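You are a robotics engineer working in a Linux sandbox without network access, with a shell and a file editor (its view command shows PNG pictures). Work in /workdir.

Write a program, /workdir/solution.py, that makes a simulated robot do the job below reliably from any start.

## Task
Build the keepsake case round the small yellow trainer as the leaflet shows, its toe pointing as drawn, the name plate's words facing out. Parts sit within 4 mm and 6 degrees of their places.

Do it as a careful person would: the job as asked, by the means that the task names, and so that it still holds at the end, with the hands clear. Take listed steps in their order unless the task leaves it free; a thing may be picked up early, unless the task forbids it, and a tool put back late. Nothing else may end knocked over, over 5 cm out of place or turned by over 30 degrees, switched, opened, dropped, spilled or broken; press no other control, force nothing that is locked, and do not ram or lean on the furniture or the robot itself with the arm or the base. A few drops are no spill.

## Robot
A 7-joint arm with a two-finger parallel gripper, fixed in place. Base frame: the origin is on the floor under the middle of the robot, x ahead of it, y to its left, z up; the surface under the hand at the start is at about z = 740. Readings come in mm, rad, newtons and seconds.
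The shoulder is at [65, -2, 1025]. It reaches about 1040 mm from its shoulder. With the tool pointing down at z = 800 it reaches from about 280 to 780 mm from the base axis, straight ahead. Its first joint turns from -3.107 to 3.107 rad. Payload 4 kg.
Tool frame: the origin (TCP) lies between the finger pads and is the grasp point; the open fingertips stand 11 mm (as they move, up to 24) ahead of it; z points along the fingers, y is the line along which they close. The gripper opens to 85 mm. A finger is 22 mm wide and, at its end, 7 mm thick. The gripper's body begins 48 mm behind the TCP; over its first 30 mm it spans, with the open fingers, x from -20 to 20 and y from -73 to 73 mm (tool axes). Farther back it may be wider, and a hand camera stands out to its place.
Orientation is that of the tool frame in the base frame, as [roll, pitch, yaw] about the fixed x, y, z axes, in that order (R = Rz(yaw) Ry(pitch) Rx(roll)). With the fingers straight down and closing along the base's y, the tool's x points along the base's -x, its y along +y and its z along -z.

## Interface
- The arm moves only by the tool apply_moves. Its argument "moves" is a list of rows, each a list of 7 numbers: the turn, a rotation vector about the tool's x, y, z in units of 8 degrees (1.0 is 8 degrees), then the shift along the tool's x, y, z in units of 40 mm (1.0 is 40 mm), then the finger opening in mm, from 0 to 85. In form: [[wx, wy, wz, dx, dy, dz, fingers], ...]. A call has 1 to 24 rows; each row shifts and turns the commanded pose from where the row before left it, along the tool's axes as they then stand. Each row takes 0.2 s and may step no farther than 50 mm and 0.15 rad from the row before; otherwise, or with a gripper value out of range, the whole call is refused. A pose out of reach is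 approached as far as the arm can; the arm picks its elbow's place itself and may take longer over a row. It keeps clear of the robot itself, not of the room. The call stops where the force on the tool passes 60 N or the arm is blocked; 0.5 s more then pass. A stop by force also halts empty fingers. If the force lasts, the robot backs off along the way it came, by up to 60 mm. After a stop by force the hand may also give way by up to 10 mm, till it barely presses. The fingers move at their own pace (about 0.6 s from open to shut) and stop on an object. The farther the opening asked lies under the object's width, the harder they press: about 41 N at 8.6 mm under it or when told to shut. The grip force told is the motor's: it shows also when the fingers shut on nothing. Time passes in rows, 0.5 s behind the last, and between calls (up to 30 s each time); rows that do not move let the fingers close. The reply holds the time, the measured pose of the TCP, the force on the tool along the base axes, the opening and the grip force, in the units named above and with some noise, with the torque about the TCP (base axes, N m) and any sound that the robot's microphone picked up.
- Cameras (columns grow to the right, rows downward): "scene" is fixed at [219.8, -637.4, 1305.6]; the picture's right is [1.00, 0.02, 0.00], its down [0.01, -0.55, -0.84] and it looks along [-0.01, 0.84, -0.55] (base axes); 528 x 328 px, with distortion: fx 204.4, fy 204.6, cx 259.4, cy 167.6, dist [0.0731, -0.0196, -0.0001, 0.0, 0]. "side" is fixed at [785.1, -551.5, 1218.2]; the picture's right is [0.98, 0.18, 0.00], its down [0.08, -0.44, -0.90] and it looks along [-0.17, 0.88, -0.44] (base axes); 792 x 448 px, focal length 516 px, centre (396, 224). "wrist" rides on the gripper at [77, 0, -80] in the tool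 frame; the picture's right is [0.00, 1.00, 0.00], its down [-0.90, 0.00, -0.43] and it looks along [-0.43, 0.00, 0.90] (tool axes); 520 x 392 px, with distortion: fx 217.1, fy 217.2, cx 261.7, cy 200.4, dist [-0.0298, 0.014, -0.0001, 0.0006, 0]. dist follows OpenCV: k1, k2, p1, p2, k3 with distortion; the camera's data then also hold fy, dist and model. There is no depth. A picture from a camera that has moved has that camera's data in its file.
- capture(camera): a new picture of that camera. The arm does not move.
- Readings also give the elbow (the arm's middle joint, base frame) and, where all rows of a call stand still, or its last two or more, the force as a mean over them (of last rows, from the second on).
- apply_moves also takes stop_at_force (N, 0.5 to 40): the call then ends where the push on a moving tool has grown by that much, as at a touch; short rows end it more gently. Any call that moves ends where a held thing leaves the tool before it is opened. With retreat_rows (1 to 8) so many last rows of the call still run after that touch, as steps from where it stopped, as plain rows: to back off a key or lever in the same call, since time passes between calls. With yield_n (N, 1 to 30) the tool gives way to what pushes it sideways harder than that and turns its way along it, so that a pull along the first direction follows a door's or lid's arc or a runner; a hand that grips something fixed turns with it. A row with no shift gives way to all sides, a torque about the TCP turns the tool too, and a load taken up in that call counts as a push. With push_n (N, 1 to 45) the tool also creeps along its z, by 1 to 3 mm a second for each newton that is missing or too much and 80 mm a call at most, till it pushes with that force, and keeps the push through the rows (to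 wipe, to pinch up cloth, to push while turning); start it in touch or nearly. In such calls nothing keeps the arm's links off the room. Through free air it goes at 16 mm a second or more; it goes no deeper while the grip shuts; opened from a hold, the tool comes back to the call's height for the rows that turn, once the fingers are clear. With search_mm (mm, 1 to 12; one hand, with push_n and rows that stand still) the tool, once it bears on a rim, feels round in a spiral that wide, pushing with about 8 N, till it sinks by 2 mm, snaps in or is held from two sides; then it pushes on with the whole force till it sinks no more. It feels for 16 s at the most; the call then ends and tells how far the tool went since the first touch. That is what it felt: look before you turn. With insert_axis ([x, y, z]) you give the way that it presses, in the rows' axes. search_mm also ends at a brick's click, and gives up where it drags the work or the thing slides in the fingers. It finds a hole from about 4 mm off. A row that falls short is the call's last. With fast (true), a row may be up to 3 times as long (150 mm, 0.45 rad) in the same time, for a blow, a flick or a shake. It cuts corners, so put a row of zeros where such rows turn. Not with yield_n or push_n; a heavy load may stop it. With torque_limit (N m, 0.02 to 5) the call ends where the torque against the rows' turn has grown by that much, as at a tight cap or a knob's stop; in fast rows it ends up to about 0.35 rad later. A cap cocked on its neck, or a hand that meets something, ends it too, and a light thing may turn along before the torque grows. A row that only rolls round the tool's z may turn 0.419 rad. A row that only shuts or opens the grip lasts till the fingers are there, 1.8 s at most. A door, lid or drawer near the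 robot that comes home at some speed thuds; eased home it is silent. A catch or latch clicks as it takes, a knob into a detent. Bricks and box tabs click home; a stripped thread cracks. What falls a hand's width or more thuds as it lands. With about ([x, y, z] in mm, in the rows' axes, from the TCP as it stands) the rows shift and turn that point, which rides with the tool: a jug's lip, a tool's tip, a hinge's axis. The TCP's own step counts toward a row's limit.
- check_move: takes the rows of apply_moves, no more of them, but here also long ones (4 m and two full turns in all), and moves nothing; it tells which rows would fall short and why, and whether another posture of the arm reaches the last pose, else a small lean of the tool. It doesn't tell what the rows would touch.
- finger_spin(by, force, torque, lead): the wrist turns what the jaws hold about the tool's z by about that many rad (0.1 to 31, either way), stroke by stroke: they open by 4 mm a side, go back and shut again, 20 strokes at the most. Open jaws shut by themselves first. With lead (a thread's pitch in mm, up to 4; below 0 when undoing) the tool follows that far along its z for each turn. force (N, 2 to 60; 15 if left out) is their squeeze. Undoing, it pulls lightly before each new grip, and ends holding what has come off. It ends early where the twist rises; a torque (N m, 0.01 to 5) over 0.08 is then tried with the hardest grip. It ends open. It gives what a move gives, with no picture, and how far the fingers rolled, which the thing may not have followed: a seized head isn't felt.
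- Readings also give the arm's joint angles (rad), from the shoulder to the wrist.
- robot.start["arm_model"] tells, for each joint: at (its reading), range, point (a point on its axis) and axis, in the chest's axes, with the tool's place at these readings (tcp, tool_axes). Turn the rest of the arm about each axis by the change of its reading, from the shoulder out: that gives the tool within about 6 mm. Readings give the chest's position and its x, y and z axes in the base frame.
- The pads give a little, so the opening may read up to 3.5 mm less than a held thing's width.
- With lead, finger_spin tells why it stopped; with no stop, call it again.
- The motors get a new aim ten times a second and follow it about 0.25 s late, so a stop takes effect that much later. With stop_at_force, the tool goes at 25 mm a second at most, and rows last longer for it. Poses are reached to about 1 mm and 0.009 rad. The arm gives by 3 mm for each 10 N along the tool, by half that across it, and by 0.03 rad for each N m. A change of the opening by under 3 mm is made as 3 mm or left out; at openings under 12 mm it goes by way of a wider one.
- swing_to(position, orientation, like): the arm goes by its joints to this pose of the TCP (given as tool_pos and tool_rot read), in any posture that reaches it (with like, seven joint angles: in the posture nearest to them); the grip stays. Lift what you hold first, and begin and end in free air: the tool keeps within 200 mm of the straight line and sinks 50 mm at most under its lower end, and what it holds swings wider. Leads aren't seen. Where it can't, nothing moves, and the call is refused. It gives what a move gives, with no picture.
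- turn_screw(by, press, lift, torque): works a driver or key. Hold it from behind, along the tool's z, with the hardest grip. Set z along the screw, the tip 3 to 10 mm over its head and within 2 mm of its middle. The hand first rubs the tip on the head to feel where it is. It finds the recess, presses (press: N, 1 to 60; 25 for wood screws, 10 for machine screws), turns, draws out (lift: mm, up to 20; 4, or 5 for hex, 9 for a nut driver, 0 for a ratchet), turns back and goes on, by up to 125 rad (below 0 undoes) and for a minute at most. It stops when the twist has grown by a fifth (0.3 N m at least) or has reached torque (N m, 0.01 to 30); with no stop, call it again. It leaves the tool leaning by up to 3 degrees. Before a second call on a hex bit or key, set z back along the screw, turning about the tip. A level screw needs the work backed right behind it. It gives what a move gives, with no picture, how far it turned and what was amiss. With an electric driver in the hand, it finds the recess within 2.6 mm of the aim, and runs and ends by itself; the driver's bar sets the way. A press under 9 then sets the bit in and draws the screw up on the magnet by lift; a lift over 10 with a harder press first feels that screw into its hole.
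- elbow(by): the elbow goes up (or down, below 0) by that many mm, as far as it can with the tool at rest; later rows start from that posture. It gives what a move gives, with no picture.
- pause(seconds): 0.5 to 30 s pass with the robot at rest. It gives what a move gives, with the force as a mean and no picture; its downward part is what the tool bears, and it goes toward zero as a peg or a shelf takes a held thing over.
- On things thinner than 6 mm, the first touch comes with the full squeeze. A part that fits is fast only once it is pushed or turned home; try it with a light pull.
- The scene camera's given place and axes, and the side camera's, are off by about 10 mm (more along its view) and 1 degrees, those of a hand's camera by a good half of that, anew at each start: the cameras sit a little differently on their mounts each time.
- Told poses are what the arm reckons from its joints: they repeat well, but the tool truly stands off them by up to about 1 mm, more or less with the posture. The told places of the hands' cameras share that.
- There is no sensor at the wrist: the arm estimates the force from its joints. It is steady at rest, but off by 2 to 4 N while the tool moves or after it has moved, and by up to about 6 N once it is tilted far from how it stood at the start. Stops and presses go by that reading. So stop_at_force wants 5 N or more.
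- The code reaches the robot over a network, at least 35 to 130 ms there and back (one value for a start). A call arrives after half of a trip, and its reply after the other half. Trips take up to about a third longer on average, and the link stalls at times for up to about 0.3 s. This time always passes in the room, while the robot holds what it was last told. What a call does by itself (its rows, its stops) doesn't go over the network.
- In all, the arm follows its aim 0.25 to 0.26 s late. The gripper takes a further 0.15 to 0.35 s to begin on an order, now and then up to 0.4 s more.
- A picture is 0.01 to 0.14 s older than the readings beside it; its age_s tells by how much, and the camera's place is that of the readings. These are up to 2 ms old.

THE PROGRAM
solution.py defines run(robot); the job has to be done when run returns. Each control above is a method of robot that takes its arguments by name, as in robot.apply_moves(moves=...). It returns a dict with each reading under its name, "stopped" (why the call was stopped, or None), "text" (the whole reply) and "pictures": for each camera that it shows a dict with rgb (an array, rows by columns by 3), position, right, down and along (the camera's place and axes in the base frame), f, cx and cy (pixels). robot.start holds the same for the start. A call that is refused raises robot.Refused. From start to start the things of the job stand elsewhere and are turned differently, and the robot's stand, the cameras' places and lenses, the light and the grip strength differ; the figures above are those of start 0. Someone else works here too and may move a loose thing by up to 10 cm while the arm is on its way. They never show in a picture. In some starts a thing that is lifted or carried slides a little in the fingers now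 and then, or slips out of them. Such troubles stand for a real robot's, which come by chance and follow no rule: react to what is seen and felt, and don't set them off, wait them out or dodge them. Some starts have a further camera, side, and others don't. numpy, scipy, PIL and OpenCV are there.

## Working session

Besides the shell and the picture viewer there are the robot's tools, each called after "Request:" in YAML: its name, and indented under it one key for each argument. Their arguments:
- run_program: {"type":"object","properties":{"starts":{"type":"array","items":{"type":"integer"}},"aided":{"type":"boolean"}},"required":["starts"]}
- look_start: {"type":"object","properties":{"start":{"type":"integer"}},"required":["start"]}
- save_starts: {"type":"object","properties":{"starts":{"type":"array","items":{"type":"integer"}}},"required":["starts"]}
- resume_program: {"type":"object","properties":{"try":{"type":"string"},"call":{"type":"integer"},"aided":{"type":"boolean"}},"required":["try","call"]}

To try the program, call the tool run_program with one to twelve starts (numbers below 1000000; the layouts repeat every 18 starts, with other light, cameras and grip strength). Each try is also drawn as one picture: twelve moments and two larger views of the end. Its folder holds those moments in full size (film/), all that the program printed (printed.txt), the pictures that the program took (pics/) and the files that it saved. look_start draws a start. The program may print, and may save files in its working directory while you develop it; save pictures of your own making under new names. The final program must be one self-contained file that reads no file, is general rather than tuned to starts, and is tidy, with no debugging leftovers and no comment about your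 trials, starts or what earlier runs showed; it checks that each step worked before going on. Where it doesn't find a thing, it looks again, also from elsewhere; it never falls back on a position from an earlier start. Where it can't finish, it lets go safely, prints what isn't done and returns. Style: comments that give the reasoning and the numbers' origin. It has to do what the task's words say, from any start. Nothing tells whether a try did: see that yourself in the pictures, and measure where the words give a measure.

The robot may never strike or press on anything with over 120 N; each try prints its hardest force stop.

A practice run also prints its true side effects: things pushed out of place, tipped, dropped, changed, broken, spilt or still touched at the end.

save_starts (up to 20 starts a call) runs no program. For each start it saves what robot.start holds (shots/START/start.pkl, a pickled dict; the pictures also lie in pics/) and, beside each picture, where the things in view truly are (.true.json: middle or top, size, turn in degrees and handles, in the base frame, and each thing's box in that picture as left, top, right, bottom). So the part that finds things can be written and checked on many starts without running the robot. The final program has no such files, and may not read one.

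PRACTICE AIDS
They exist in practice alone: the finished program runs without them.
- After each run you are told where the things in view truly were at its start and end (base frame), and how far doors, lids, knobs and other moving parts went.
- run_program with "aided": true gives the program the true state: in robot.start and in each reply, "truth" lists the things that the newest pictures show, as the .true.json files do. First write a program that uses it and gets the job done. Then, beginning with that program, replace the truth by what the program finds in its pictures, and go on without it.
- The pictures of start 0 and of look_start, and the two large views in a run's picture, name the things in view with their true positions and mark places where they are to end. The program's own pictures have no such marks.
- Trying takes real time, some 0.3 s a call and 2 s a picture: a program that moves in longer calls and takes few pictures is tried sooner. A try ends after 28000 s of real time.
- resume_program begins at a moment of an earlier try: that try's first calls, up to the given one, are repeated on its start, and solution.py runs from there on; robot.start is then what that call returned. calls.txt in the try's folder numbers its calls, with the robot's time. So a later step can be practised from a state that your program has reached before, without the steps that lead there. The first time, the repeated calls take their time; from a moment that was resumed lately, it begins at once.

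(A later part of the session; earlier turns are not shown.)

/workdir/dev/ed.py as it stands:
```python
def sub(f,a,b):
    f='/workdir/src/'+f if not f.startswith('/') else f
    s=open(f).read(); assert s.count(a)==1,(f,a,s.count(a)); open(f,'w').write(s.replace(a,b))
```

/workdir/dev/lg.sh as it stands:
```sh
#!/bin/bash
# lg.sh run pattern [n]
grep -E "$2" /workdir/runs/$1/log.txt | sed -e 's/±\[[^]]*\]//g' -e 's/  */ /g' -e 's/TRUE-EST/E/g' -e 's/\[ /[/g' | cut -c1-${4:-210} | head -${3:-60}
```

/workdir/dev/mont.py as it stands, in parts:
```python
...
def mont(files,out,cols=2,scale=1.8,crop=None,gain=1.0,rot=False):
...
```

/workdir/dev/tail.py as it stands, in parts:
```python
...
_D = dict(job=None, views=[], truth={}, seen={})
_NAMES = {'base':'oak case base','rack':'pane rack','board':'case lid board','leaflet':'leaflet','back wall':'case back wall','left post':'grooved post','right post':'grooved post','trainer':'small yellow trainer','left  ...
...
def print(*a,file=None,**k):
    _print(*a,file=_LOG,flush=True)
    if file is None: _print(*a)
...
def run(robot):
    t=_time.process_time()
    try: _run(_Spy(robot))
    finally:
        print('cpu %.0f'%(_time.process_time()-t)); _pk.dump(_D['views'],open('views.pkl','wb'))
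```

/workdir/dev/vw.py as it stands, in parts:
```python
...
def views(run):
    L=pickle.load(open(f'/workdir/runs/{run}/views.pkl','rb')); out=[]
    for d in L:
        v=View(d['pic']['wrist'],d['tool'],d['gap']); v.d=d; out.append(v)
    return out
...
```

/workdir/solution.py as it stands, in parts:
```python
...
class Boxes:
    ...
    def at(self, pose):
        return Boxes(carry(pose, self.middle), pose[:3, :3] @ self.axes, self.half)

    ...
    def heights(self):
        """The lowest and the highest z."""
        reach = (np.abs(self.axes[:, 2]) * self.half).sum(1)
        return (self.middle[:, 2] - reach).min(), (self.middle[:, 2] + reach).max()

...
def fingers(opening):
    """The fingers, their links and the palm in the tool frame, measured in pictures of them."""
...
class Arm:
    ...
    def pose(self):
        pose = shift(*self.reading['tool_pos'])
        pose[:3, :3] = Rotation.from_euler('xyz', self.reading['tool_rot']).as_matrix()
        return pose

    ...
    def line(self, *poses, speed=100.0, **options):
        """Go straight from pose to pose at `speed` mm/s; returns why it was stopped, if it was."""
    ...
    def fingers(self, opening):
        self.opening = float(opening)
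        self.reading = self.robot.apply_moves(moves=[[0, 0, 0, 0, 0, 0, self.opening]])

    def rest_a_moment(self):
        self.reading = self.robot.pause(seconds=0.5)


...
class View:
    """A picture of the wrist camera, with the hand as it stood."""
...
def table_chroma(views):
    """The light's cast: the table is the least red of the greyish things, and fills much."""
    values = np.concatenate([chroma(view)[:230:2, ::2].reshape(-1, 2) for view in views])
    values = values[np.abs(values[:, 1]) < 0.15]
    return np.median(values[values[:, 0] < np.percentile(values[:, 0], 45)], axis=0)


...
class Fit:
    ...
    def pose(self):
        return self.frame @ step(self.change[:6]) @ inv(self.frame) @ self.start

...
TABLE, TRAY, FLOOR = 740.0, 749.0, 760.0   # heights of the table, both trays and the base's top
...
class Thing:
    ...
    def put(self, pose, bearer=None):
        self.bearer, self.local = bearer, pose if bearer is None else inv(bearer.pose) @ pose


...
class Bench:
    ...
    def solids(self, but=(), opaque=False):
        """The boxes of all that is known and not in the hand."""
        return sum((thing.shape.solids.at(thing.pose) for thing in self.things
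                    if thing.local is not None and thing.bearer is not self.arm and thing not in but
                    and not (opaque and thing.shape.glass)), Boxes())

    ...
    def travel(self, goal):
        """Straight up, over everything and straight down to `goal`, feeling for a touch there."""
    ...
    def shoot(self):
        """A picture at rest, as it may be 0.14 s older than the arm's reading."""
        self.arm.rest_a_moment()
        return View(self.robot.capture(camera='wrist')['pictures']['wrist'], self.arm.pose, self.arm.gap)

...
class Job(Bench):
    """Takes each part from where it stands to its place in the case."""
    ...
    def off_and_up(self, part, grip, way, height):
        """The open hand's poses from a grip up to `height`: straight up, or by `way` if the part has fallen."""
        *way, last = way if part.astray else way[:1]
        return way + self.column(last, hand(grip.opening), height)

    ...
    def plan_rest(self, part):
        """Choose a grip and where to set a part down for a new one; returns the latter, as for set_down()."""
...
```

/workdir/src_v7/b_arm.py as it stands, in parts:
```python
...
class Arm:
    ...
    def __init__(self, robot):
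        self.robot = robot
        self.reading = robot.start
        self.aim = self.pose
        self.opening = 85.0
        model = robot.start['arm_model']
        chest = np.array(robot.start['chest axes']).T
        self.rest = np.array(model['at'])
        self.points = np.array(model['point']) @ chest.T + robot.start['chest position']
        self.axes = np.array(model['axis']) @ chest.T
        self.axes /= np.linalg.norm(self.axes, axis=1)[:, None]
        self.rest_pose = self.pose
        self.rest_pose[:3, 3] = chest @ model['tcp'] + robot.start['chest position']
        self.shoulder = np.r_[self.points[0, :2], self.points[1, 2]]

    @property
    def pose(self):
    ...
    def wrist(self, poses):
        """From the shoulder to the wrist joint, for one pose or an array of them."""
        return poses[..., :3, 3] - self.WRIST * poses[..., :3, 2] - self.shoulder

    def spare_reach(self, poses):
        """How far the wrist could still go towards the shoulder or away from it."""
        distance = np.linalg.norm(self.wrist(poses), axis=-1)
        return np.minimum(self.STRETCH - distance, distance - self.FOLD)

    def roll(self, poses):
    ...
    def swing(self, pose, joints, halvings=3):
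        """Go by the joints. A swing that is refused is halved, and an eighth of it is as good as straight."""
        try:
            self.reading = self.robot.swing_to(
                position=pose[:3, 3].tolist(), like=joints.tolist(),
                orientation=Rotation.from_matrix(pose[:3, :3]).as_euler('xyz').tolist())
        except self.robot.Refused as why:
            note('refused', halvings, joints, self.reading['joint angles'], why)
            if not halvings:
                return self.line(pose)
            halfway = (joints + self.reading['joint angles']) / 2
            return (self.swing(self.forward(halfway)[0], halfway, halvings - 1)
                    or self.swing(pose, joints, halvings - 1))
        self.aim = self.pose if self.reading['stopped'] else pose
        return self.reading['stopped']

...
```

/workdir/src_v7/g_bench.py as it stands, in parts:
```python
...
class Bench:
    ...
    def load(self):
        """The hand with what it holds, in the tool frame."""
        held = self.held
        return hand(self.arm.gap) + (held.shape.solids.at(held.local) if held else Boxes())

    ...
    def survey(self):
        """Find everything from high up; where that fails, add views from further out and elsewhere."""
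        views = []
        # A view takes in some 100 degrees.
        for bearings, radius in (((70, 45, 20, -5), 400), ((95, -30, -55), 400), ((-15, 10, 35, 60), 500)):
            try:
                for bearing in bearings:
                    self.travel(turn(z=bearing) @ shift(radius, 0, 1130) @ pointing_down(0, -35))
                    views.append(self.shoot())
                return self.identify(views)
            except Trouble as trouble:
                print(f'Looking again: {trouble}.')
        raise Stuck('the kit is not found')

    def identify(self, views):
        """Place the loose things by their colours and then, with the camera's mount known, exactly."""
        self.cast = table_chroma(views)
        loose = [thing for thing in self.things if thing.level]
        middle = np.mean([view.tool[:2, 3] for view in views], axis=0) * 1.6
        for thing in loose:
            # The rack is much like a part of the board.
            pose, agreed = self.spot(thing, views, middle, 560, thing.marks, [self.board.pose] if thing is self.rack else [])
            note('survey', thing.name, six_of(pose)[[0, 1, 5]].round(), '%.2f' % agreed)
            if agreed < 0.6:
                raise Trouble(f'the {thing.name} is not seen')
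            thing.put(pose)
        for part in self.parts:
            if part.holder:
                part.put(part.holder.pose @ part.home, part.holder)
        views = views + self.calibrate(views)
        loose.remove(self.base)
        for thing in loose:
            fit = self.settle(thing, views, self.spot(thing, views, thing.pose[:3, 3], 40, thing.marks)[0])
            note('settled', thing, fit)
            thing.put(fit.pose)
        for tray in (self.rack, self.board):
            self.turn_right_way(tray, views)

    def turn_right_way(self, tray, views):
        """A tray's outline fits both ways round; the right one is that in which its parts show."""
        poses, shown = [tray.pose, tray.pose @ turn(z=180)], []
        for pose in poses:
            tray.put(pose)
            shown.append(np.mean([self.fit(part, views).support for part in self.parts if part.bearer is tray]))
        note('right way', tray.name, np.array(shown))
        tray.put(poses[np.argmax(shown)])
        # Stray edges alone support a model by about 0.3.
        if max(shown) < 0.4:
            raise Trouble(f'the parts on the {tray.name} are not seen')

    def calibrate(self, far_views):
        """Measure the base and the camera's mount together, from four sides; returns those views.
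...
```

View /tmp/w.png

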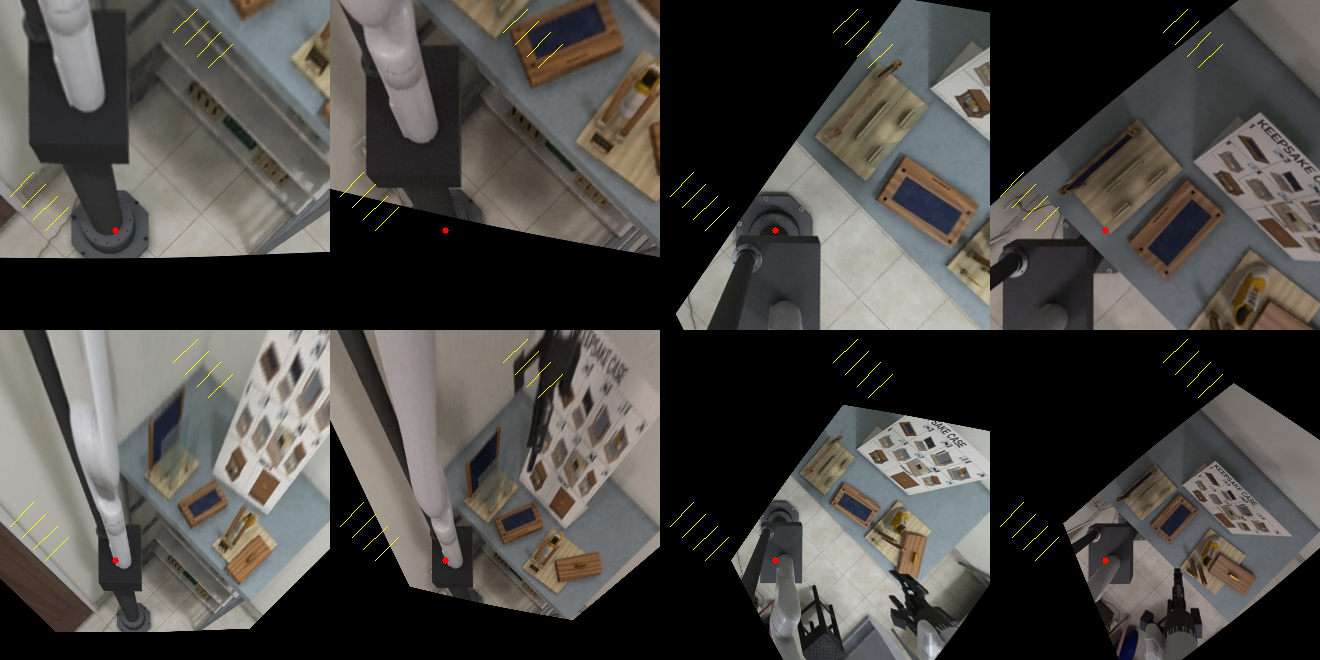

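```bash
cd /workdir; cat > /tmp/a.py <<'E'
import pickle,glob,numpy as np
B=[]
for f in sorted(glob.glob('/workdir/runs/02[2-5]_*/views.pkl')):
    V=pickle.load(open(f,'rb')); T=V[-1]['things']; r,b=T['rack'][:2,3],T['board'][:2,3]; d=(r-b)/np.linalg.norm(r-b)
    w=np.array([v['tool'][:3,3]-309.5*v['tool'][:3,2] for v in V]); p=(w[:,:2]-r)@d
    B.append('%s:%d(v%d) sh%d a%d'%(f.split('/')[-2][1:].replace('start',''),p.max(),p.argmax(),(np.array([65,-2])-r)@d,np.degrees(np.arctan2(d[1],d[0]))))
print(' | '.join(B))
E
python3 /tmp/a.py; for s in 5 12 13; do echo == $s; bash dev/lg.sh 025_start$s "DROP|sought|rest:|Trouble|stopped=.*(blocked|60)|TRUTH NEW (long|short)|STUCK|IN " 70 200 | tail -32; done
```

```text
22_49:76(v10) sh-314 a133 | 22_51:69(v10) sh-267 a134 | 22_52:68(v9) sh-132 a134 | 22_53:69(v9) sh-153 a134 | 22_54:197(v59) sh-175 a135 | 22_55:169(v52) sh-140 a133 | 22_56:69(v9) sh-122 a133 | 22_57:68(v9) sh-93 a134 | 22_58:69(v10) sh-151 a135 | 22_59:69(v10) sh-224 a136 | 23_50:69(v9) sh-137 a132 | 23_54:70(v9) sh-176 a135 | 23_55:69(v10) sh-140 a133 | 23_60:193(v40) sh-135 a133 | 23_61:70(v10) sh-163 a131 | 23_63:70(v10) sh-169 a133 | 23_64:69(v16) sh-174 a135 | 23_65:70(v10) sh-239 a133 | 23_66:70(v10) sh-203 a135 | 23_67:77(v9) sh-314 a133 | 24_68:69(v10) sh-135 a133 | 24_69:71(v10) sh-266 a134 | 24_70:68(v10) sh-135 a133 | 24_71:69(v9) sh-153 a134 | 24_72:69(v9) sh-178 a135 | 24_73:68(v10) sh-140 a133 | 24_74:69(v10) sh-123 a133 | 24_75:119(v29) sh-93 a134 | 24_76:183(v56) sh-152 a135 | 24_77:69(v10) sh-225 a136 | 24_78:69(v10) sh-134 a133 | 24_79:70(v10) sh-164 a131 | 25_1:207(v42) sh-141 a133 | 25_10:204(v79) sh-174 a135 | 25_12:181(v44) sh-204 a135 | 25_13:101(v57) sh-313 a133 | 25_20:213(v71) sh-123 a133 | 25_25:214(v69) sh-163 a131 | 25_5:155(v45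) sh-226 a136 | 25_9:175(v58) sh-168 a133
== 5
 549.5 v51 rest: right pane [392.38 567.1 772.84 146.51 67.63 -41.99] [-0.53 -0. -0.85] 8 tilt 33.4 9.5
 TRUTH NEW short pane [384.0, 564.0, 799.0] -130.0 176 was [371.0, 528.0, 948.0] -41.0
 708.0 v61 sought: right pane {sup 0.79/0.79 n818 d [0. 0. 0. -0. 0. -0.] E[0.6 -0.0 -1.5 yaw 0.2 tilt 176]} 0.20 [-0. -0.07 -1. ]
 TRUTH NEW short pane [374.0, 395.0, 810.0] -123.0 180 was [374.0, 394.0, 931.0] -123.0
IN right pane
DROP long pane 0.45
Trouble with the long pane: the long pane slipped out of the fingers.
 TRUTH NEW long pane [516.0, 501.0, 752.0] -8.0 84 was [310.0, 581.0, 799.0] 50.0
 891.5 v77 sought: long pane {sup 0.78/0.78 n1183 d [-0. 0. 0. -0. 0. 0.] E[-0.5 -0.8 0.2 yaw 0.4 tilt 84]} 2.34 [0.04 0.99 -0.11]
 891.5 v77 rest: long pane [309.43 580.15 849. -0. -0. -130.18] [0. 0. 1.] 8 tilt 24.0 11.7
Trouble with the long pane: the fingers stand 0.0 mm apart at the long pane.
 TRUTH NEW long pane [517.0, 513.0, 746.0] -9.0 91 was [516.0, 501.0, 752.0] -8.0
1000.2 v85 sought: long pane {sup 0.78/0.78 n1284 d [0. 0. -0. -0. 0. 0.] E[0.4 1.3 -0.1 yaw 0.3 tilt 91]} 2.50 [0.04 -1. -0.03]
1000.2 v85 rest: long pane [336.11 611.59 894.77 -61.63 -28.62 -117.99] [0.82 0. 0.57] 8 tilt 37.9 14.6
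Trouble with the long pane: the fingers stand 0.0 mm apart at the long pane.
 TRUTH NEW long pane [525.0, 511.0, 746.0] -9.0 91 was [517.0, 513.0, 746.0] -9.0
1117.6 v93 sought: long pane {sup 0.79/0.79 n1308 d [0. 0. 0. 0. 0. 0.] E[0.4 -1.5 -0.1 yaw 0.1 tilt 91]} 2.60 [-0.03 1. -0.03]
1117.6 v93 rest: long pane [334.85 611.93 894.77 -23.86 51.55 45.67] [-0.82 0. 0.57] 8 tilt 38.5 14.7
Trouble with the long pane: the fingers stand 0.0 mm apart at the long pane.
 TRUTH NEW long pane [532.0, 509.0, 746.0] -8.0 90 was [525.0, 511.0, 746.0] -9.0
1234.6 v101 sought: long pane {sup 0.82/0.82 n1284 d [-0. -0.1 0. 0.1 -0. 0. ] E[-0.6 -1.1 0.5 yaw 0.4 tilt 90]} 2.60 [0.03 1. -0. ]
1234.6 v101 rest: long pane [308.51 580.6 849. -0. -0. -130.31] [0. 0. 1.] 8 tilt 30.0 13.9
Trouble with the long pane: the fingers stand 0.0 mm apart at the long pane.
 TRUTH NEW long pane [532.0, 512.0, 746.0] -8.0 91 was [532.0, 509.0, 746.0] -8.0
1351.2 v109 sought: long pane {sup 0.77/0.77 n1286 d [0.1 0.2 0. 0.3 -0. 0.1] E[-0.3 1.3 0.2 yaw 0.5 tilt 91]} 2.53 [0.03 -1. -0.02]
1351.2 v109 rest: long pane [308.46 580.57 849. -0. -0. -130.27] [0. 0. 1.] 8 tilt 38.2 13.8
Trouble with the long pane: the fingers stand 0.0 mm apart at the long pane.
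 TRUTH NEW long pane [544.0, 503.0, 741.0] -10.0 90 was [532.0, 512.0, 746.0] -8.0
1474.3 v117 sought: long pane {sup 0.57/0.57 n1308 d [-0. 0. -0. 0.1 0. 0. ] E[0.6 3.2 0.1 yaw 0.0 tilt 90]} 2.58 [0.01 -1. 0.01]
1474.3 v117 rest: long pane [308.39 580.72 849. -0. -0. -130.31] [0. 0. 1.] 8 tilt 19.6 22.1
Trouble with the long pane: the fingers stand 0.0 mm apart at the long pane.
STUCK long pane the long pane could not be put in
== 12
 492.9 v42 sought: left pane {sup 0.18/0.18 n1166 d [0.2 -0.4 0.1 0. -0.1 0.7] E[-1.6 -45.4 335.2 yaw 84.8 tilt 2]} -0.01 [-0.12 -0.99 0.02]
 587.0 v50 sought: left pane {sup 0.04/0.00 n770 d [-2.9 0.2 -0.8 -0.8 3.4 -2. ] E[-80.3 74.2 -342.3 yaw 88.5 tilt 2]} 0.01 [-0.04 1. 0.06]
STUCK left pane the left pane is not to be found
DROP right pane -0.74
Trouble with the right pane: the right pane slipped out of the fingers.
 TRUTH NEW short pane [394.0, 512.0, 799.0] 45.0 5 was [309.0, 64.0, 1.0] -133.0
 TRUTH NEW short pane [567.0, 393.0, 810.0] -42.0 0 was [567.0, 393.0, 930.0] -41.0
IN right pane
DROP long pane 0.64
Trouble with the long pane: the long pane slipped out of the fingers.
 TRUTH NEW long pane [464.0, 389.0, 787.0] 51.0 22 was [294.0, 519.0, 799.0] 45.0
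Trouble with the long pane: the long pane is no longer where it was seen.
 837.8 v72 sought: long pane {sup 0.64/0.64 n754 d [0. -0. 0. -0. -0. 0.] E[-1.7 0.5 -1.8 yaw 0.2 tilt 22]} 0.37 [-0.01 -0.39 0.92]
 837.8 v72 rest: long pane [295.57 517.36 849. -0. -0. -135.17] [0. 0. 1.] 8 tilt 47.3 21.8
Trouble with the long pane: the fingers stand 0.0 mm apart at the long pane.
 TRUTH NEW long pane [439.0, 410.0, 753.0] 50.0 78 was [464.0, 389.0, 787.0] 51.0
 954.2 v80 sought: long pane {sup 0.60/0.60 n968 d [-0. 0. 0. 0. -0. 0.] E[-0.4 -0.7 -0.5 yaw 0.2 tilt 78]} 1.45 [-0.01 0.98 0.21]
 954.2 v80 rest: long pane [266.39 488.67 837.64 132.92 54.83 -69.42] [-0.82 -0. -0.57] 8 tilt 31.9 14.0
Trouble with the long pane: the fingers stand 0.0 mm apart at the long pane.
 TRUTH NEW long pane [441.0, 415.0, 752.0] 49.0 78 was [439.0, 410.0, 753.0] 50.0
1085.9 v88 sought: long pane {sup 0.56/0.56 n979 d [0. -0. -0. -0. -0. -0.] E[0.5 -1.1 0.7 yaw 0.0 tilt 78]} 1.54 [0. 0.98 -0.21]
1085.9 v88 rest: long pane [265.99 488.49 837.64 48.32 -117.26 25.24] [0.82 0. -0.57] 8 tilt 32.1 14.2
Trouble with the long pane: the fingers stand 0.0 mm apart at the long pane.
 TRUTH NEW long pane [446.0, 423.0, 752.0] 48.0 78 was [441.0, 415.0, 752.0] 49.0
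1217.4 v96 sought: long pane {sup 0.60/0.60 n986 d [0. -0. 0. -0. -0. -0.] E[-0.3 -0.8 -0.1 yaw -0.3 tilt 78]} 1.59 [-0. 0.98 -0.21]
1217.4 v96 rest: long pane [266.11 488.5 837.64 48.37 -117.24 25.27] [0.82 0. -0.57] 8 tilt 32.3 14.4
Trouble with the long pane: the fingers stand 0.0 mm apart at the long pane.
 TRUTH NEW long pane [448.0, 429.0, 752.0] 48.0 78 was [446.0, 423.0, 752.0] 48.0
1346.4 v104 sought: long pane {sup 0.60/0.60 n998 d [-0. 0. 0. 0.1 -0. -0. ] E[-0.1 -0.7 0.8 yaw -0.2 tilt 78]} 1.66 [-0. 0.98 -0.21]
1346.4 v104 rest: long pane [266.31 488.72 837.64 48.34 -117.25 25.25] [0.82 0. -0.57] 8 tilt 32.1 14.3
Trouble with the long pane: the fingers stand 0.0 mm apart at the long pane.
STUCK long pane the long pane could not be put in
== 13
IN left pane
DROP right pane 0.27
Trouble with the right pane: the right pane slipped out of the fingers.
 TRUTH NEW short pane [420.0, 657.0, 758.0] 10.0 97 was [397.0, 499.0, 810.0] -141.0
Trouble with the right pane: the fingers stand 0.0 mm apart at the right pane.
 747.0 v63 sought: right pane {sup 0.67/0.62 n1211 d [-0. 0. -0. 0. 0. 0.] E[1.0 -0.2 0.2 yaw 0.2 tilt 97]} 2.13 [0.22 -0.97 0.1 ]
 747.0 v63 rest: right pane [370.51 611.85 849. -0. -0. -143.88] [0. 0. 1.] 8 tilt 29.9 12.8
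Trouble with the right pane: the fingers stand 0.0 mm apart at the right pane.
 TRUTH NEW short pane [439.0, 663.0, 749.0] 13.0 93 was [420.0, 657.0, 758.0] 10.0
 870.0 v71 sought: right pane {sup 0.67/0.58 n1426 d [0. 0.1 -0. -0.1 0. 0. ] E[0.6 -1.8 0.4 yaw 0.3 tilt 93]} 2.28 [0.07 1. -0.02]
 870.0 v71 rest: right pane [359.41 603.41 857.53 20.03 6.55 -142.61] [-0.28 -0. 0.96] 8 tilt 38.8 13.8
Trouble with the right pane: the fingers stand 0.0 mm apart at the right pane.
 TRUTH NEW short pane [438.0, 670.0, 749.0] 16.0 92 was [439.0, 663.0, 749.0] 13.0
 983.9 v79 sought: right pane {sup 0.67/0.58 n1422 d [0. -0. -0. 0. -0. -0.] E[1.2 -1.0 0.5 yaw 0.6 tilt 92]} 2.33 [0.08 1. -0.04]
 983.9 v79 rest: right pane [359.37 603.17 857.53 20.04 6.55 -142.63] [-0.28 -0. 0.96] 8 tilt 37.9 14.0
Trouble with the right pane: the fingers stand 0.0 mm apart at the right pane.
 TRUTH NEW short pane [436.0, 674.0, 749.0] 16.0 92 was [438.0, 670.0, 749.0] 16.0
1094.7 v87 sought: right pane {sup 0.65/0.54 n1448 d [-0. -0.2 -0.1 -0.1 -0. -0.2] E[-1.2 -1.0 -0.6 yaw -0.1 tilt 92]} 2.34 [-0.06 1. 0.03]
1094.7 v87 rest: right pane [359.25 603.39 857.53 5.04 -15.46 35.9 ] [0.28 0. 0.96] 8 tilt 38.3 13.8
Trouble with the right pane: the fingers stand 0.0 mm apart at the right pane.
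 TRUTH NEW short pane [435.0, 681.0, 748.0] 19.0 92 was [436.0, 674.0, 749.0] 16.0
1214.3 v95 sought: right pane {sup 0.71/0.63 n1444 d [0. -0.1 0. -0. -0. 0. ] E[1.1 -0.9 0.4 yaw -0.0 tilt 92]} 2.35 [0.07 1. -0.04]
1214.3 v95 rest: right pane [359.21 603.37 857.53 20.04 6.54 -142.67] [-0.28 -0. 0.96] 8 tilt 38.0 13.2
Trouble with the right pane: the fingers stand 0.0 mm apart at the right pane.
STUCK right pane the right pane could not be put in
 TRUTH NEW short pane [434.0, 690.0, 748.0] 22.0 92 was [435.0, 681.0, 748.0] 19.0
DROP long pane 0.97
Trouble with the long pane: the long pane slipped out of the fingers.
 TRUTH NEW long pane [419.0, 400.0, 860.0] 124.0 33 was [271.0, 629.0, 799.0] 36.0
1405.0 v107 sought: long pane {sup 0.34/0.33 n1008 d [-0.3 -0.3 0.1 -0.2 -0.1 -0.2] E[356.9 114.8 53.1 yaw 63.6 tilt 33]} -0.02 [0.01 1. 0.03]
1491.6 v113 sought: long pane {sup 0.28/0.23 n1612 d [0.1 -0.5 -0.2 0.9 0.5 -0.2] E[275.4 -125.7 -309.7 yaw 20.5 tilt 33]} -0.00 [0.01 -1. 0.03]
STUCK long pane the long pane is not to be found
```

```bash
cd /workdir; cat dev/exp_raise.py | head -60; cat dev/resc.py; cat dev/top.py
```

```text
def _run(robot):
    job=Job(robot); job.survey(); arm=job.arm
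    part=job.parts[4]
    def truth(tag):
        job.shoot(); L=[t for t in _D['last_truth'] if t['name']=='short pane' and np.linalg.norm(np.subtract(t['centre'],job.parts[5].pose[:3,3]-(0,0,50)))>20]
        print(tag,[(t['centre'],t['yaw'],t['tilt']) for t in L],arm.gap,arm.force); return L[0] if L else None
    job.pick(part)
    # a free spot on the table, between the trays' line and the leaflet
    sol=job.solids(); best=None
    a,b,c=job.rack.pose[:3,3],job.board.pose[:3,3],job.leaflet.pose[:3,3]
    for u in np.linspace(0,1,21):
        for w in np.linspace(-.15,.9,22):
            p=(a*u+b*(1-u))*(1-w)+c*w; p[2]=TABLE
            if np.linalg.norm(p[:2])>700: continue
            g=Boxes.of((-1,1,-1,1,1,3)).at(shift(*p)).gap(sol,200)
            if best is None or g>best[0]: best=g,p
    print(best); S=shift(*best[1])@turn(z=arm.bearing(best[1]))
    foot=S@shift(y=50)
    goal=foot@shift(z=102)@inv(part.local)
    if abs(arm.roll(goal))>90: goal=foot@turn(z=180)@shift(z=102)@inv(part.local)
    job.travel(goal)
    arm.line(*[foot@turn(x=t)@inv(foot)@goal for t in (5,10,15,20)],speed=40)
    arm.fingers(70); arm.line(arm.aim@shift(z=-60)); part.local=part.bearer=None
    job.look_at(best[1],[arm.bearing(best[1])]); t=truth('laid')
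    def frame(t):
        F=shift(*t['centre'][:2],TABLE)@turn(z=t['yaw'])
        return F if abs(wrap(t['yaw']-arm.bearing(t['centre'])))<90 else F@turn(z=180)
    # drag test
    F=frame(t); arm.fingers(50)
    G=F@shift(z=3)@pointing_down(0)@shift(z=-fingertip(50))
    job.travel(shift(z=15)@G); arm.line(shift(z=-6)@G,speed=8,stop_at_force=6); print('touch',six_of(inv(G)@arm.pose),arm.force)
    H=shift(z=arm.pose[2,3]-G[2,3]-3)@G; arm.line(H,speed=10); arm.rest_a_moment(); print('press',arm.force)
    M=F@shift(10,0,0)@turn(z=15)@inv(F); arm.line(M@H,speed=20); print('dragged',arm.force,six_of(M@F)); arm.line(shift(z=60)@arm.aim); t=truth('after drag')
    for phi,side,extra,speed in ((6,1,15,30),(12,-1,15,60)):
        if t is None or t['tilt']<80: break
        F=frame(t); g=60; arm.fingers(g)
        # pad's lower edge on the pane's edge
        def tool(y,z): return F@shift(0,side*y,z)@turn(x=-side*phi)@shift(y=-side*g/2)@pointing_down(0)@shift(z=-fingertip(g))
        job.travel(tool(58,20)); arm.line(tool(58,-6),speed=8,stop_at_force=6); z0=(arm.pose-tool(58,0))[2,3]; print('touch',z0,arm.force)
        arm.line(tool(58,z0),tool(46,z0),speed=15); t=truth('pushed')
        P=[tool(46-100*(1-np.cos(a))-extra*min(1,np.degrees(a)/30),z0+100*np.sin(a)) for a in np.radians(np.arange(6,31,6))]
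        arm.line(*P,speed=speed); t=truth('raised 30')
        arm.line(shift(z=60)@arm.aim); job.look_at(best[1],[arm.bearing(best[1])]); t=truth('after')
exec(open('/workdir/dev/vw.py').read())
OUT=[]
def note(*a): OUT.append(a)
class Fake:
    def __init__(s,k): s.start=pickle.load(open(f'/workdir/shots/{k%18}/start.pkl','rb'))
def scene(k,T,name,pose):
    j=Job(Fake(k))
    for t in j.things:
        if t.name in T: t.put(T[t.name])
    for p in j.parts:
        if p.name==name: break
        p.put(j.base.pose@p.places[0],j.base)
    for p in j.parts[j.parts.index(p)+1:]:
        if p.holder: p.put(p.holder.pose@p.home,p.holder)
    part=next(p for p in j.parts if p.name==name); part.put(pose); part.astray=True
    part.put(Ground(j.solids([part]),pose[:3,3]).snapped(part.shape,pose))
    return j,part
def fallen(pat='.'):
    for n in sorted(f[-7:-4] for f in glob.glob('/workdir/dev/F0*.pkl')):
        F=pickle.load(open('/workdir/dev/F%s.pkl'%n,'rb')); P=pickle.load(open('/workdir/dev/P%s.pkl'%n,'rb'))
        for (r,name),p in F.items():
            if re.search(pat,r+' '+name) and name!='trainer': yield r,name,*scene(int(r[9:]),P[r,name][2],name,p)
LIM=np.array([3.054,2.199,3.054,2.53,3.054,2.042,3.054])
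def ik(j,pose):
    q=j.arm.posture(pose); e=np.abs(six_of(inv(pose)@j.arm.forward(q)[0])).max()
    return '%s%s'%(np.round(q[[3,4,5,6]],1),' BAD %.0f'%e if e>3 or (np.abs(q)>LIM).any() else '')
exec(open('/workdir/dev/resc.py').read())
def topview(j,part,label):
    c=(part.pose@part.shape.middle)[:3,3]; im=np.full((400,400,3),235,np.uint8); k=0.8
    def px(p): return np.c_[200-(p[:,1]-c[1])*k,200-(p[:,0]-c[0])*k].round().astype(np.int32)
    B=[]
    for t in j.things:
        if t.local is None: continue
        S=t.shape.solids.at(t.pose)
        for m,a,h in zip(S.middle,S.axes,S.half):
            P=np.array(list(itertools.product((-1,1),repeat=3)))*h@a.T+m
            B.append((t is part,P[:,2].max(),P))
    for own,z,P in sorted(B,key=lambda b:b[:2]):
        H=cv2.convexHull(px(P))
        if own:
            cv2.polylines(im,[H],True,(0,0,255),1)
            for p,q in zip(P[[0,1,4,5]],px(P[[0,1,4,5]])): cv2.putText(im,'%d'%(p[2]-TABLE),tuple(q.tolist()),0,.45,(0,0,200),1)
        else:
            g=int(np.clip(220-(z-TABLE)*1.3,40,220)); cv2.fillConvexPoly(im,H,(g,g,g)); cv2.polylines(im,[H],True,(90,90,90),1)
    cv2.putText(im,label,(4,14),0,.45,(200,0,0),1); cv2.rectangle(im,(0,0),(399,399),(0,0,0),1); return im
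if __name__=='__main__':
  ims=[]
  for r,name,j,part in fallen('pane'):
    try: j.plan_rest(part); ok='OK'
    except Stuck: ok='none'
    ims.append(topview(j,part,r[2:]+' '+name+' '+ok))
  mont(ims,'/tmp/m.png',cols=5,scale=1)
```

```bash
cd /workdir; cat > dev/exp_res.py <<'E'

# ---- practice only: go on from a moment of an earlier try
def _rebuild(robot,run,view,name):
    V=_pk.load(open(f'/workdir/runs/{run}/views.pkl','rb')); k=int(run.split('start')[1])
    robot.start=_pk.load(open(f'/workdir/shots/{k%18}/start.pkl','rb'))
    job=Job(robot); T=V[view]['things']; job.mount=V[view]['mount']
    job.arm.rest_a_moment(); job.arm.aim=job.arm.pose; job.arm.opening=max(job.arm.gap,20)
    job.cast=table_chroma([View(v['pic']['wrist'],v['tool'],v['gap']) for v in V[:4]])
    for t in job.things: t.put(T[t.name])
    for p in job.parts:
        if p.name==name: part=p; p.astray=p.doubtful=True; p.taken_from=(p.holder.pose@p.home,p.holder) if p.holder else (p.pose,None)
        elif any(np.abs(job.base.pose@q-p.pose).max()<3 for q in p.places): p.put(p.pose,job.base); p.place=p.places[0]
        elif p.holder and np.abs(p.holder.pose@p.home-p.pose).max()<5: p.put(p.pose,p.holder)
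    if hasattr(job,'mind_the_room'): job.mind_the_room()
    return job,part
def _truth(job,part,tag=''):
    job.shoot(); c=(part.pose@part.shape.middle)[:3,3]
    L=sorted([t for t in _D['last_truth'] if t['name']==_NAMES[part.name]],key=lambda t:np.linalg.norm(t['centre']-c))
    print(tag,[(t['centre'],t['yaw'],t['tilt']) for t in L[:1]],'F',job.arm.force,'gap',job.arm.gap)
E
cat > dev/exp_step.py <<'E'
def _run(robot):
    job,part=_rebuild(robot,*CASE); arm=job.arm
    rest=job.plan_rest(part); grip=part.grip
    above = part.shape.solids.at(part.pose).heights[1] + 15
    arm.fingers(grip.opening); way=job.off_and_up(part,grip,part.pose@grip.taking,above)
    job.travel(way[-1]); _truth(job,part,'over')
    for k,p in enumerate(way[::-1][1:]):
        s=arm.line(p,speed=40,stop_at_force=12); low=fingers(grip.opening).at(arm.pose).heights[0]
        _truth(job,part,'%d low %.1f %s'%(k,low-TABLE,bool(s)))
    arm.fingers(0); _truth(job,part,'shut')
E
cat > dev/mkr.sh <<'E'
#!/bin/bash
cd /workdir; (cat src/[a-z]_*.py dev/tail.py dev/exp_res.py dev/$1.py; echo "CASE=$2") > solution.py; python3 -m py_compile solution.py
E
bash dev/mkr.sh exp_step "('025_start12',81,'long pane')"; grep -E " (95[0-9]|83[0-9])\.[0-9] s" runs/025_start12/calls.txt;  grep -E " (100[0-9]|99[0-9])\.[0-9] s" runs/025_start5/calls.txt; grep -E " (87[0-9]|86[0-9]|74[0-9])\.[0-9] s" runs/025_start13/calls.txt
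```

```text
378 830.4 s swing_to
379 835.4 s swing_to
380 836.7 s swing_to
381 837.8 s pause
382 837.9 s capture
419 951.9 s swing_to
420 953.1 s swing_to
421 954.2 s pause
422 954.3 s capture
467 992.7 s swing_to
468 994.3 s swing_to
469 995.4 s pause
470 995.5 s capture
471 999.0 s swing_to
472 1000.2 s pause
473 1000.3 s capture
374 741.4 s swing_to
375 742.5 s pause
376 742.6 s capture
377 745.9 s swing_to
378 747.0 s pause
379 747.1 s capture
414 862.8 s swing_to
415 864.4 s swing_to
416 865.5 s pause
417 865.6 s capture
418 868.9 s swing_to
419 870.0 s pause
420 870.1 s capture
```

Request:
resume_program:
  try: "025_start12"
  call: 422
  aided: true

```text
start 12: the program ran to its end; ended at 993 s after 36 calls; force stops 0; side effects: kc end0 on the floor; picture: runs/026_start12/film.png
truly, at the start (base frame, mm): oak case base middle [500.0, 302.0, 750.0], turned 48.0 degrees; case back wall middle [246.0, 567.0, 809.0], turned 45.0 degrees; grooved post middle [594.0, 128.0, 809.0], turned -50.0 degrees; grooved post middle [633.0, 82.0, 809.0], turned -50.0 degrees; small yellow trainer middle [714.0, 187.0, 785.0], turned 40.0 degrees; short pane middle [294.0, 420.0, 799.0], turned 45.0 degrees; short pane middle [393.0, 519.0, 799.0], turned 45.0 degrees; long pane middle [294.0, 519.0, 799.0], turned 45.0 degrees; name plate middle [573.0, 71.0, 764.0], turned -50.0 degrees; oak case lid middle [795.0, -21.0, 767.0], turned -46.0 degrees; pane rack middle [295.0, 518.0, 753.0], turned -45.0 degrees
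truly, at the end (base frame, mm): oak case base middle [502.0, 301.0, 750.0], turned 47.0 degrees; case back wall middle [458.0, 342.0, 804.0], turned 47.0 degrees; grooved post middle [455.0, 191.0, 804.0], turned 47.0 degrees; grooved post middle [608.0, 357.0, 804.0], turned 137.0 degrees; small yellow trainer middle [496.0, 309.0, 797.0], turned 48.0 degrees; short pane middle [309.0, 64.0, 1.0], turned -133.0 degrees; short pane middle [642.0, 299.0, 756.0], turned -161.0 degrees; long pane middle [444.0, 417.0, 752.0], turned 49.0 degrees; name plate middle [573.0, 71.0, 764.0], turned -50.0 degrees; oak case lid middle [796.0, -21.0, 767.0], turned -46.0 degrees; pane rack middle [295.0, 518.0, 753.0], turned -45.0 degrees; leaflet middle [692.0, 570.0, 873.0], turned -43.0 degrees
over [([441.0, 409.0, 753.0], 49.0, 78)] F [0.3 0.  0.4] gap 32.0
0 low 21.6 False [([441.0, 409.0, 753.0], 49.0, 78)] F [0.7 0.1 0.8] gap 32.0
1 low 0.4 False [([441.0, 409.0, 753.0], 49.0, 78)] F [-0.1  0.2  1.6] gap 32.0
2 low 0.6 False [([443.0, 413.0, 752.0], 49.0, 78)] F [-0.6 -0.2  0.1] gap 32.0
3 low 37.2 False [([444.0, 417.0, 752.0], 49.0, 78)] F [0.  0.9 0.3] gap 32.0
4 low 72.4 False [([444.0, 417.0, 752.0], 49.0, 78)] F [ 1.1  0.6 -1.5] gap 32.0
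5 low 105.8 False [([444.0, 417.0, 752.0], 49.0, 78)] F [0.2 0.  0.6] gap 32.0
6 low 135.9 False [([444.0, 417.0, 752.0], 49.0, 78)] F [ 0.9 -0.6 -2. ] gap 32.0
7 low 161.7 False [([444.0, 417.0, 752.0], 49.0, 78)] F [ 0.3 -0.2 -0.8] gap 32.0
8 low 154.6 False [([444.0, 417.0, 752.0], 49.0, 78)] F [ 0.6 -0.2  0.3] gap 32.0
shut [([444.0, 417.0, 752.0], 49.0, 78)] F [1.2 0.3 0. ] gap 0.0
cpu 4
```

```bash
cd /workdir; cat dev/vw.py | head -40; cat > /tmp/m.py <<'E'
exec(open('/workdir/dev/vw.py').read())
import sys
V=pickle.load(open(f'/workdir/runs/{sys.argv[1]}/views.pkl','rb'))
mont([V[int(k)]['pic']['wrist']['rgb'] for k in sys.argv[2:]],'/tmp/m.png',cols=2,scale=1)
E
python3 /tmp/m.py 026_start12 0 2 3 4
```

```text
exec(open('/workdir/dev/off.py').read())
import re
_t=open('/workdir/dev/tail.py').read()
exec(_t[_t.index('_NAMES'):_t.index('_LOG=')])
def views(run):
    L=pickle.load(open(f'/workdir/runs/{run}/views.pkl','rb')); out=[]
    for d in L:
        v=View(d['pic']['wrist'],d['tool'],d['gap']); v.d=d; out.append(v)
    return out
def lines(run):
    f=f'/workdir/runs/{run}/log.txt'
    if not os.path.exists(f): f=f'/workdir/runs/{run}/printed.txt'
    out=[]
    for l in open(f):
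        m=re.match(r'\s*([\d.]+) v(\d+) ([^:]+): (.*)',l)
        if m: out.append((int(m[2]),m[3],m[4]))
    return out
def find(run,tag,name): return [k for k,t,r in lines(run) if t==tag and r.startswith(name)]
def terr(v,name,pose):
    L=[t for t in v.d['truth'] or [] if t['name']==_NAMES[name]]
    if not L: return np.full(5,np.nan)
    c=carry(pose,_CENTRE[name]); t=min(L,key=lambda t:np.linalg.norm(c-t['centre']))
    per=90 if 'post' in name or name in('rack','board') else 180
    return np.r_[(t['centre']-c)@pose[:3,:3],(t['yaw']-yaw_of(pose)+per/2)%per-per/2,t['tilt']]
SH={t.name:t.shape for g in kit() for t in g}
def others(v,name):
    h=v.d['held'] and v.d['held'][0]
    return sum((SH[n].solids.at(p) for n,p in v.d['things'].items() if n not in(name,h) and not SH[n].glass),Boxes())
```

View /tmp/m.png

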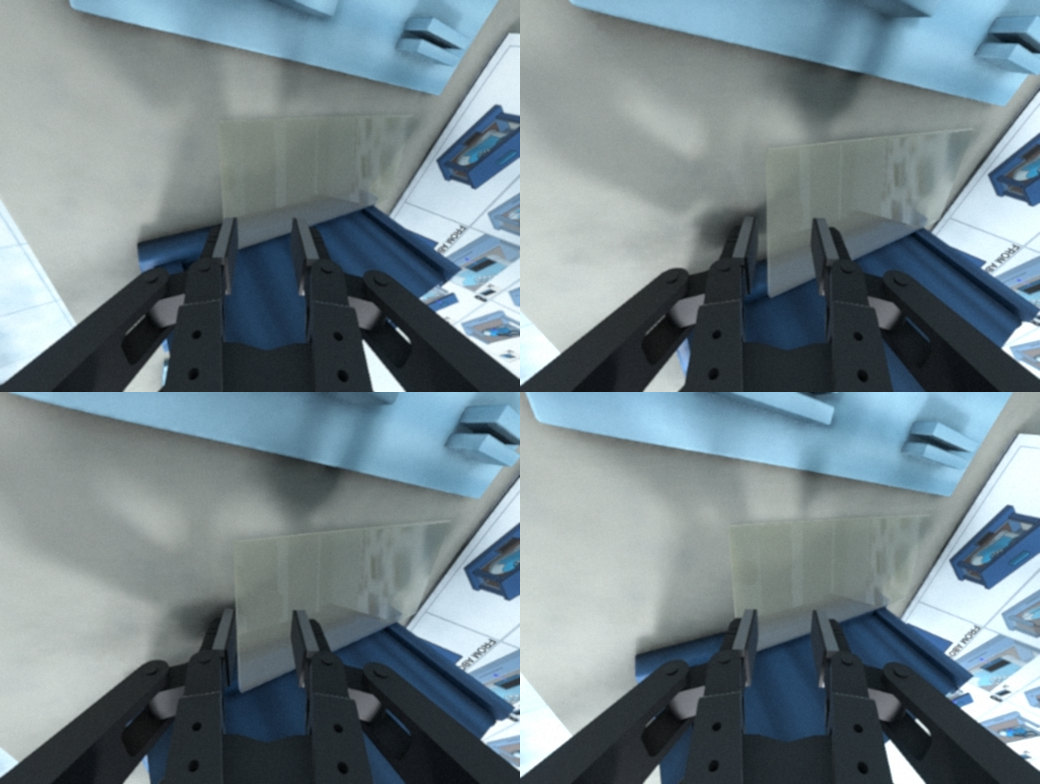

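```bash
cd /workdir; cat > /tmp/e.py <<'E'
exec(open('/workdir/dev/ed.py').read())
sub('b_arm','''        self.shoulder = np.r_[self.points[0, :2], self.points[1, 2]]
''','''        self.shoulder = np.r_[self.points[0, :2], self.points[1, 2]]
        self.fence = np.zeros(3), np.inf   # a direction, and how far the wrist may go along it
''')
sub('b_arm','''        """How far the wrist could still go towards the shoulder or away from it."""
        distance = np.linalg.norm(self.wrist(poses), axis=-1)
        return np.minimum(self.STRETCH - distance, distance - self.FOLD)
''','''        """How far the wrist could still go towards the shoulder, away from it or towards the fence."""
        wrist, (outward, limit) = self.wrist(poses), self.fence
        distance = np.linalg.norm(wrist, axis=-1)
        return np.min([self.STRETCH - distance, distance - self.FOLD, limit - wrist @ outward], axis=0)
''')
sub('b_arm','''        """Go by the joints. A swing that is refused is halved, and an eighth of it is as good as straight."""''','''        """Go by the joints. A swing that bulges too far is refused, and then made in halves."""''')
sub('b_arm','''            if not halvings:
                return self.line(pose)
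''','''            if not halvings:
                return str(why)
''')
sub('g_bench','''((95, -30, -55), 400)''','''((57, 32, -30, -55), 400)''')
sub('g_bench','''        views = views + self.calibrate(views)
''','''        self.mind_the_room()
        views = views + self.calibrate(views)
''')
sub('g_bench','''    def turn_right_way(''','''    def mind_the_room(self):
        """The kit is laid out from the table's end, where a wall stands some 260 mm past the rack's middle.

        The hand is up to 100 mm wider than the wrist's axis, so that keeps 130 mm from there.
        """
        outward = (self.rack.pose - self.board.pose)[:3, 3]
        outward /= np.linalg.norm(outward)
        self.arm.fence = outward, (self.rack.pose[:3, 3] - self.arm.shoulder) @ outward + 130

    def turn_right_way(''')
E
cat dev/ed.py; python3 /tmp/e.py; for s in 20 25; do echo == $s; bash dev/lg.sh 025_start$s "DROP|sought|rest:|Trouble|stopped=.*(blocked|60)|TRUTH NEW (long|short)|STUCK|IN " 70 200 | tail -22; done
```

```text
def sub(f,a,b):
    f='/workdir/src/'+f if not f.startswith('/') else f
    s=open(f).read(); assert s.count(a)==1,(f,a,s.count(a)); open(f,'w').write(s.replace(a,b))
== 20
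 TRUTH NEW short pane [795.0, 281.0, 750.0] -60.0 90 was [785.0, 274.0, 750.0] -63.0
 631.3 v56 sought: left pane {sup 0.67/0.67 n1398 d [-0. 0.1 -0. 0.1 0.1 -0. ] E[-0.1 2.0 -0.4 yaw 0.4 tilt 90]} 1.43 [0.01 -1. -0.01]
 631.3 v56 rest: left pane [405.71 400.44 749. -62.31 168.87 0. ] [-0. 0. -1.] 8 tilt 40.8 12.3
 TRUTH NEW short pane [412.0, 406.0, 799.0] 41.0 0 was [436.0, 467.0, 938.0] 130.0
 TRUTH NEW short pane [526.0, 197.0, 810.0] -15.0 0 was [524.0, 196.0, 929.0] -15.0
IN left pane
DROP right pane 1
Trouble with the right pane: the right pane slipped out of the fingers.
 TRUTH NEW short pane [603.0, 505.0, 755.0] 127.0 88 was [526.0, 197.0, 810.0] -15.0
Trouble with the right pane: the right pane is no longer where it was seen.
 901.0 v77 sought: right pane {sup 0.77/0.77 n984 d [-0. -0.1 0. 0.1 -0. 0.1] E[0.0 -0.4 0.1 yaw 0.5 tilt 88]} 1.56 [0.23 0.97 0.04]
 901.0 v77 rest: right pane [532.83 508.72 857.65 -38.68 -14.28 -134.95] [0.53 0. 0.85] 8 tilt 27.6 20.1
Trouble with the right pane: the fingers stand 5.6 mm apart at the right pane.
 TRUTH NEW short pane [524.0, 191.0, 810.0] -16.0 0 was [603.0, 505.0, 755.0] 127.0
 TRUTH NEW short pane [621.0, 483.0, 741.0] 139.0 90 was [524.0, 191.0, 810.0] -16.0
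1006.7 v85 sought: right pane {sup 0.47/0.47 n970 d [-0.4 1.4 -0.3 -1.5 -0.4 -0.1] E[1.4 2.5 0.4 yaw 0.6 tilt 90]} 1.32 [-0. -1. 0.07]
STUCK right pane no grip on the right pane is both within reach and clear
DROP long pane -0.91
Trouble with the long pane: the long pane slipped out of the fingers.
 TRUTH NEW long pane [411.0, 496.0, 799.0] 40.0 0 was [413.0, 501.0, 799.0] 41.0
 TRUTH NEW long pane [602.0, 286.0, 810.0] 74.0 0 was [602.0, 286.0, 931.0] 75.0
IN long pane
== 25
DROP left pane 0.71
Trouble with the left pane: the left pane slipped out of the fingers.
 TRUTH NEW short pane [557.0, 514.0, 768.0] 134.0 90 was [499.0, 510.0, 799.0] 44.0
Trouble with the left pane: the fingers stand 0.0 mm apart at the left pane.
 491.7 v45 sought: left pane {sup 0.70/0.70 n1212 d [0. 0.1 0. 0. 0. -0.1] E[0.4 0.1 -0.1 yaw 0.2 tilt 90]} 1.53 [-0.59 -0.81 -0.01]
STUCK left pane no grip on the left pane is both within reach and clear
DROP right pane 1
Trouble with the right pane: the right pane slipped out of the fingers.
 TRUTH NEW short pane [555.0, 520.0, 760.0] 133.0 90 was [559.0, 513.0, 771.0] 134.0
 TRUTH NEW short pane [569.0, 230.0, 811.0] -22.0 3 was [555.0, 520.0, 760.0] 133.0
Trouble with the right pane: the right pane is no longer where it was seen.
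 636.6 v58 sought: right pane {sup 0.74/0.74 n836 d [0.2 0. 0.3 0.1 -0.3 -0.1] E[0.4 -1.0 -3.2 yaw -0.7 tilt 3]} 0.30 [-0.01 0.06 1. ]
 TRUTH NEW short pane [563.0, 219.0, 810.0] -22.0 0 was [563.0, 218.0, 927.0] -22.0
IN right pane
DROP long pane 0.98
Trouble with the long pane: the long pane slipped out of the fingers.
 TRUTH NEW long pane [548.0, 368.0, 809.0] 66.0 11 was [400.0, 512.0, 799.0] 44.0
Trouble with the long pane: the long pane is no longer where it was seen.
 835.3 v75 sought: long pane {sup 0.74/0.70 n783 d [0. -0. -0. 0. -0. 0.] E[0.2 0.3 -0.4 yaw 0.0 tilt 11]} 0.16 [-0. 0.2 0.98]
 TRUTH NEW long pane [558.0, 343.0, 810.0] 68.0 0 was [559.0, 342.0, 930.0] 68.0
IN long paneTraceback (most recent call last):
  File "/tmp/e.py", line 2, in <module>
    sub('b_arm','''        self.shoulder = np.r_[self.points[0, :2], self.points[1, 2]]
    ~~~^^^^^^^^^^^^^^^^^^^^^^^^^^^^^^^^^^^^^^^^^^^^^^^^^^^^^^^^^^^^^^^^^^^^^^^^^^^^^^^^
    ''','''        self.shoulder = np.r_[self.points[0, :2], self.points[1, 2]]
    ^^^^^^^^^^^^^^^^^^^^^^^^^^^^^^^^^^^^^^^^^^^^^^^^^^^^^^^^^^^^^^^^^^^^^^^^^^^
            self.fence = np.zeros(3), np.inf   # a direction, and how far the wrist may go along it
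            ^^^^^^^^^^^^^^^^^^^^^^^^^^^^^^^^^^^^^^^^^^^^^^^^^^^^^^^^^^^^^^^^^^^^^^^^^^^^^^^^^^^^^^^
    ''')
    ^^^^
  File "<string>", line 3, in sub
FileNotFoundError: [Errno 2] No such file or directory: '/workdir/src/b_arm'
```

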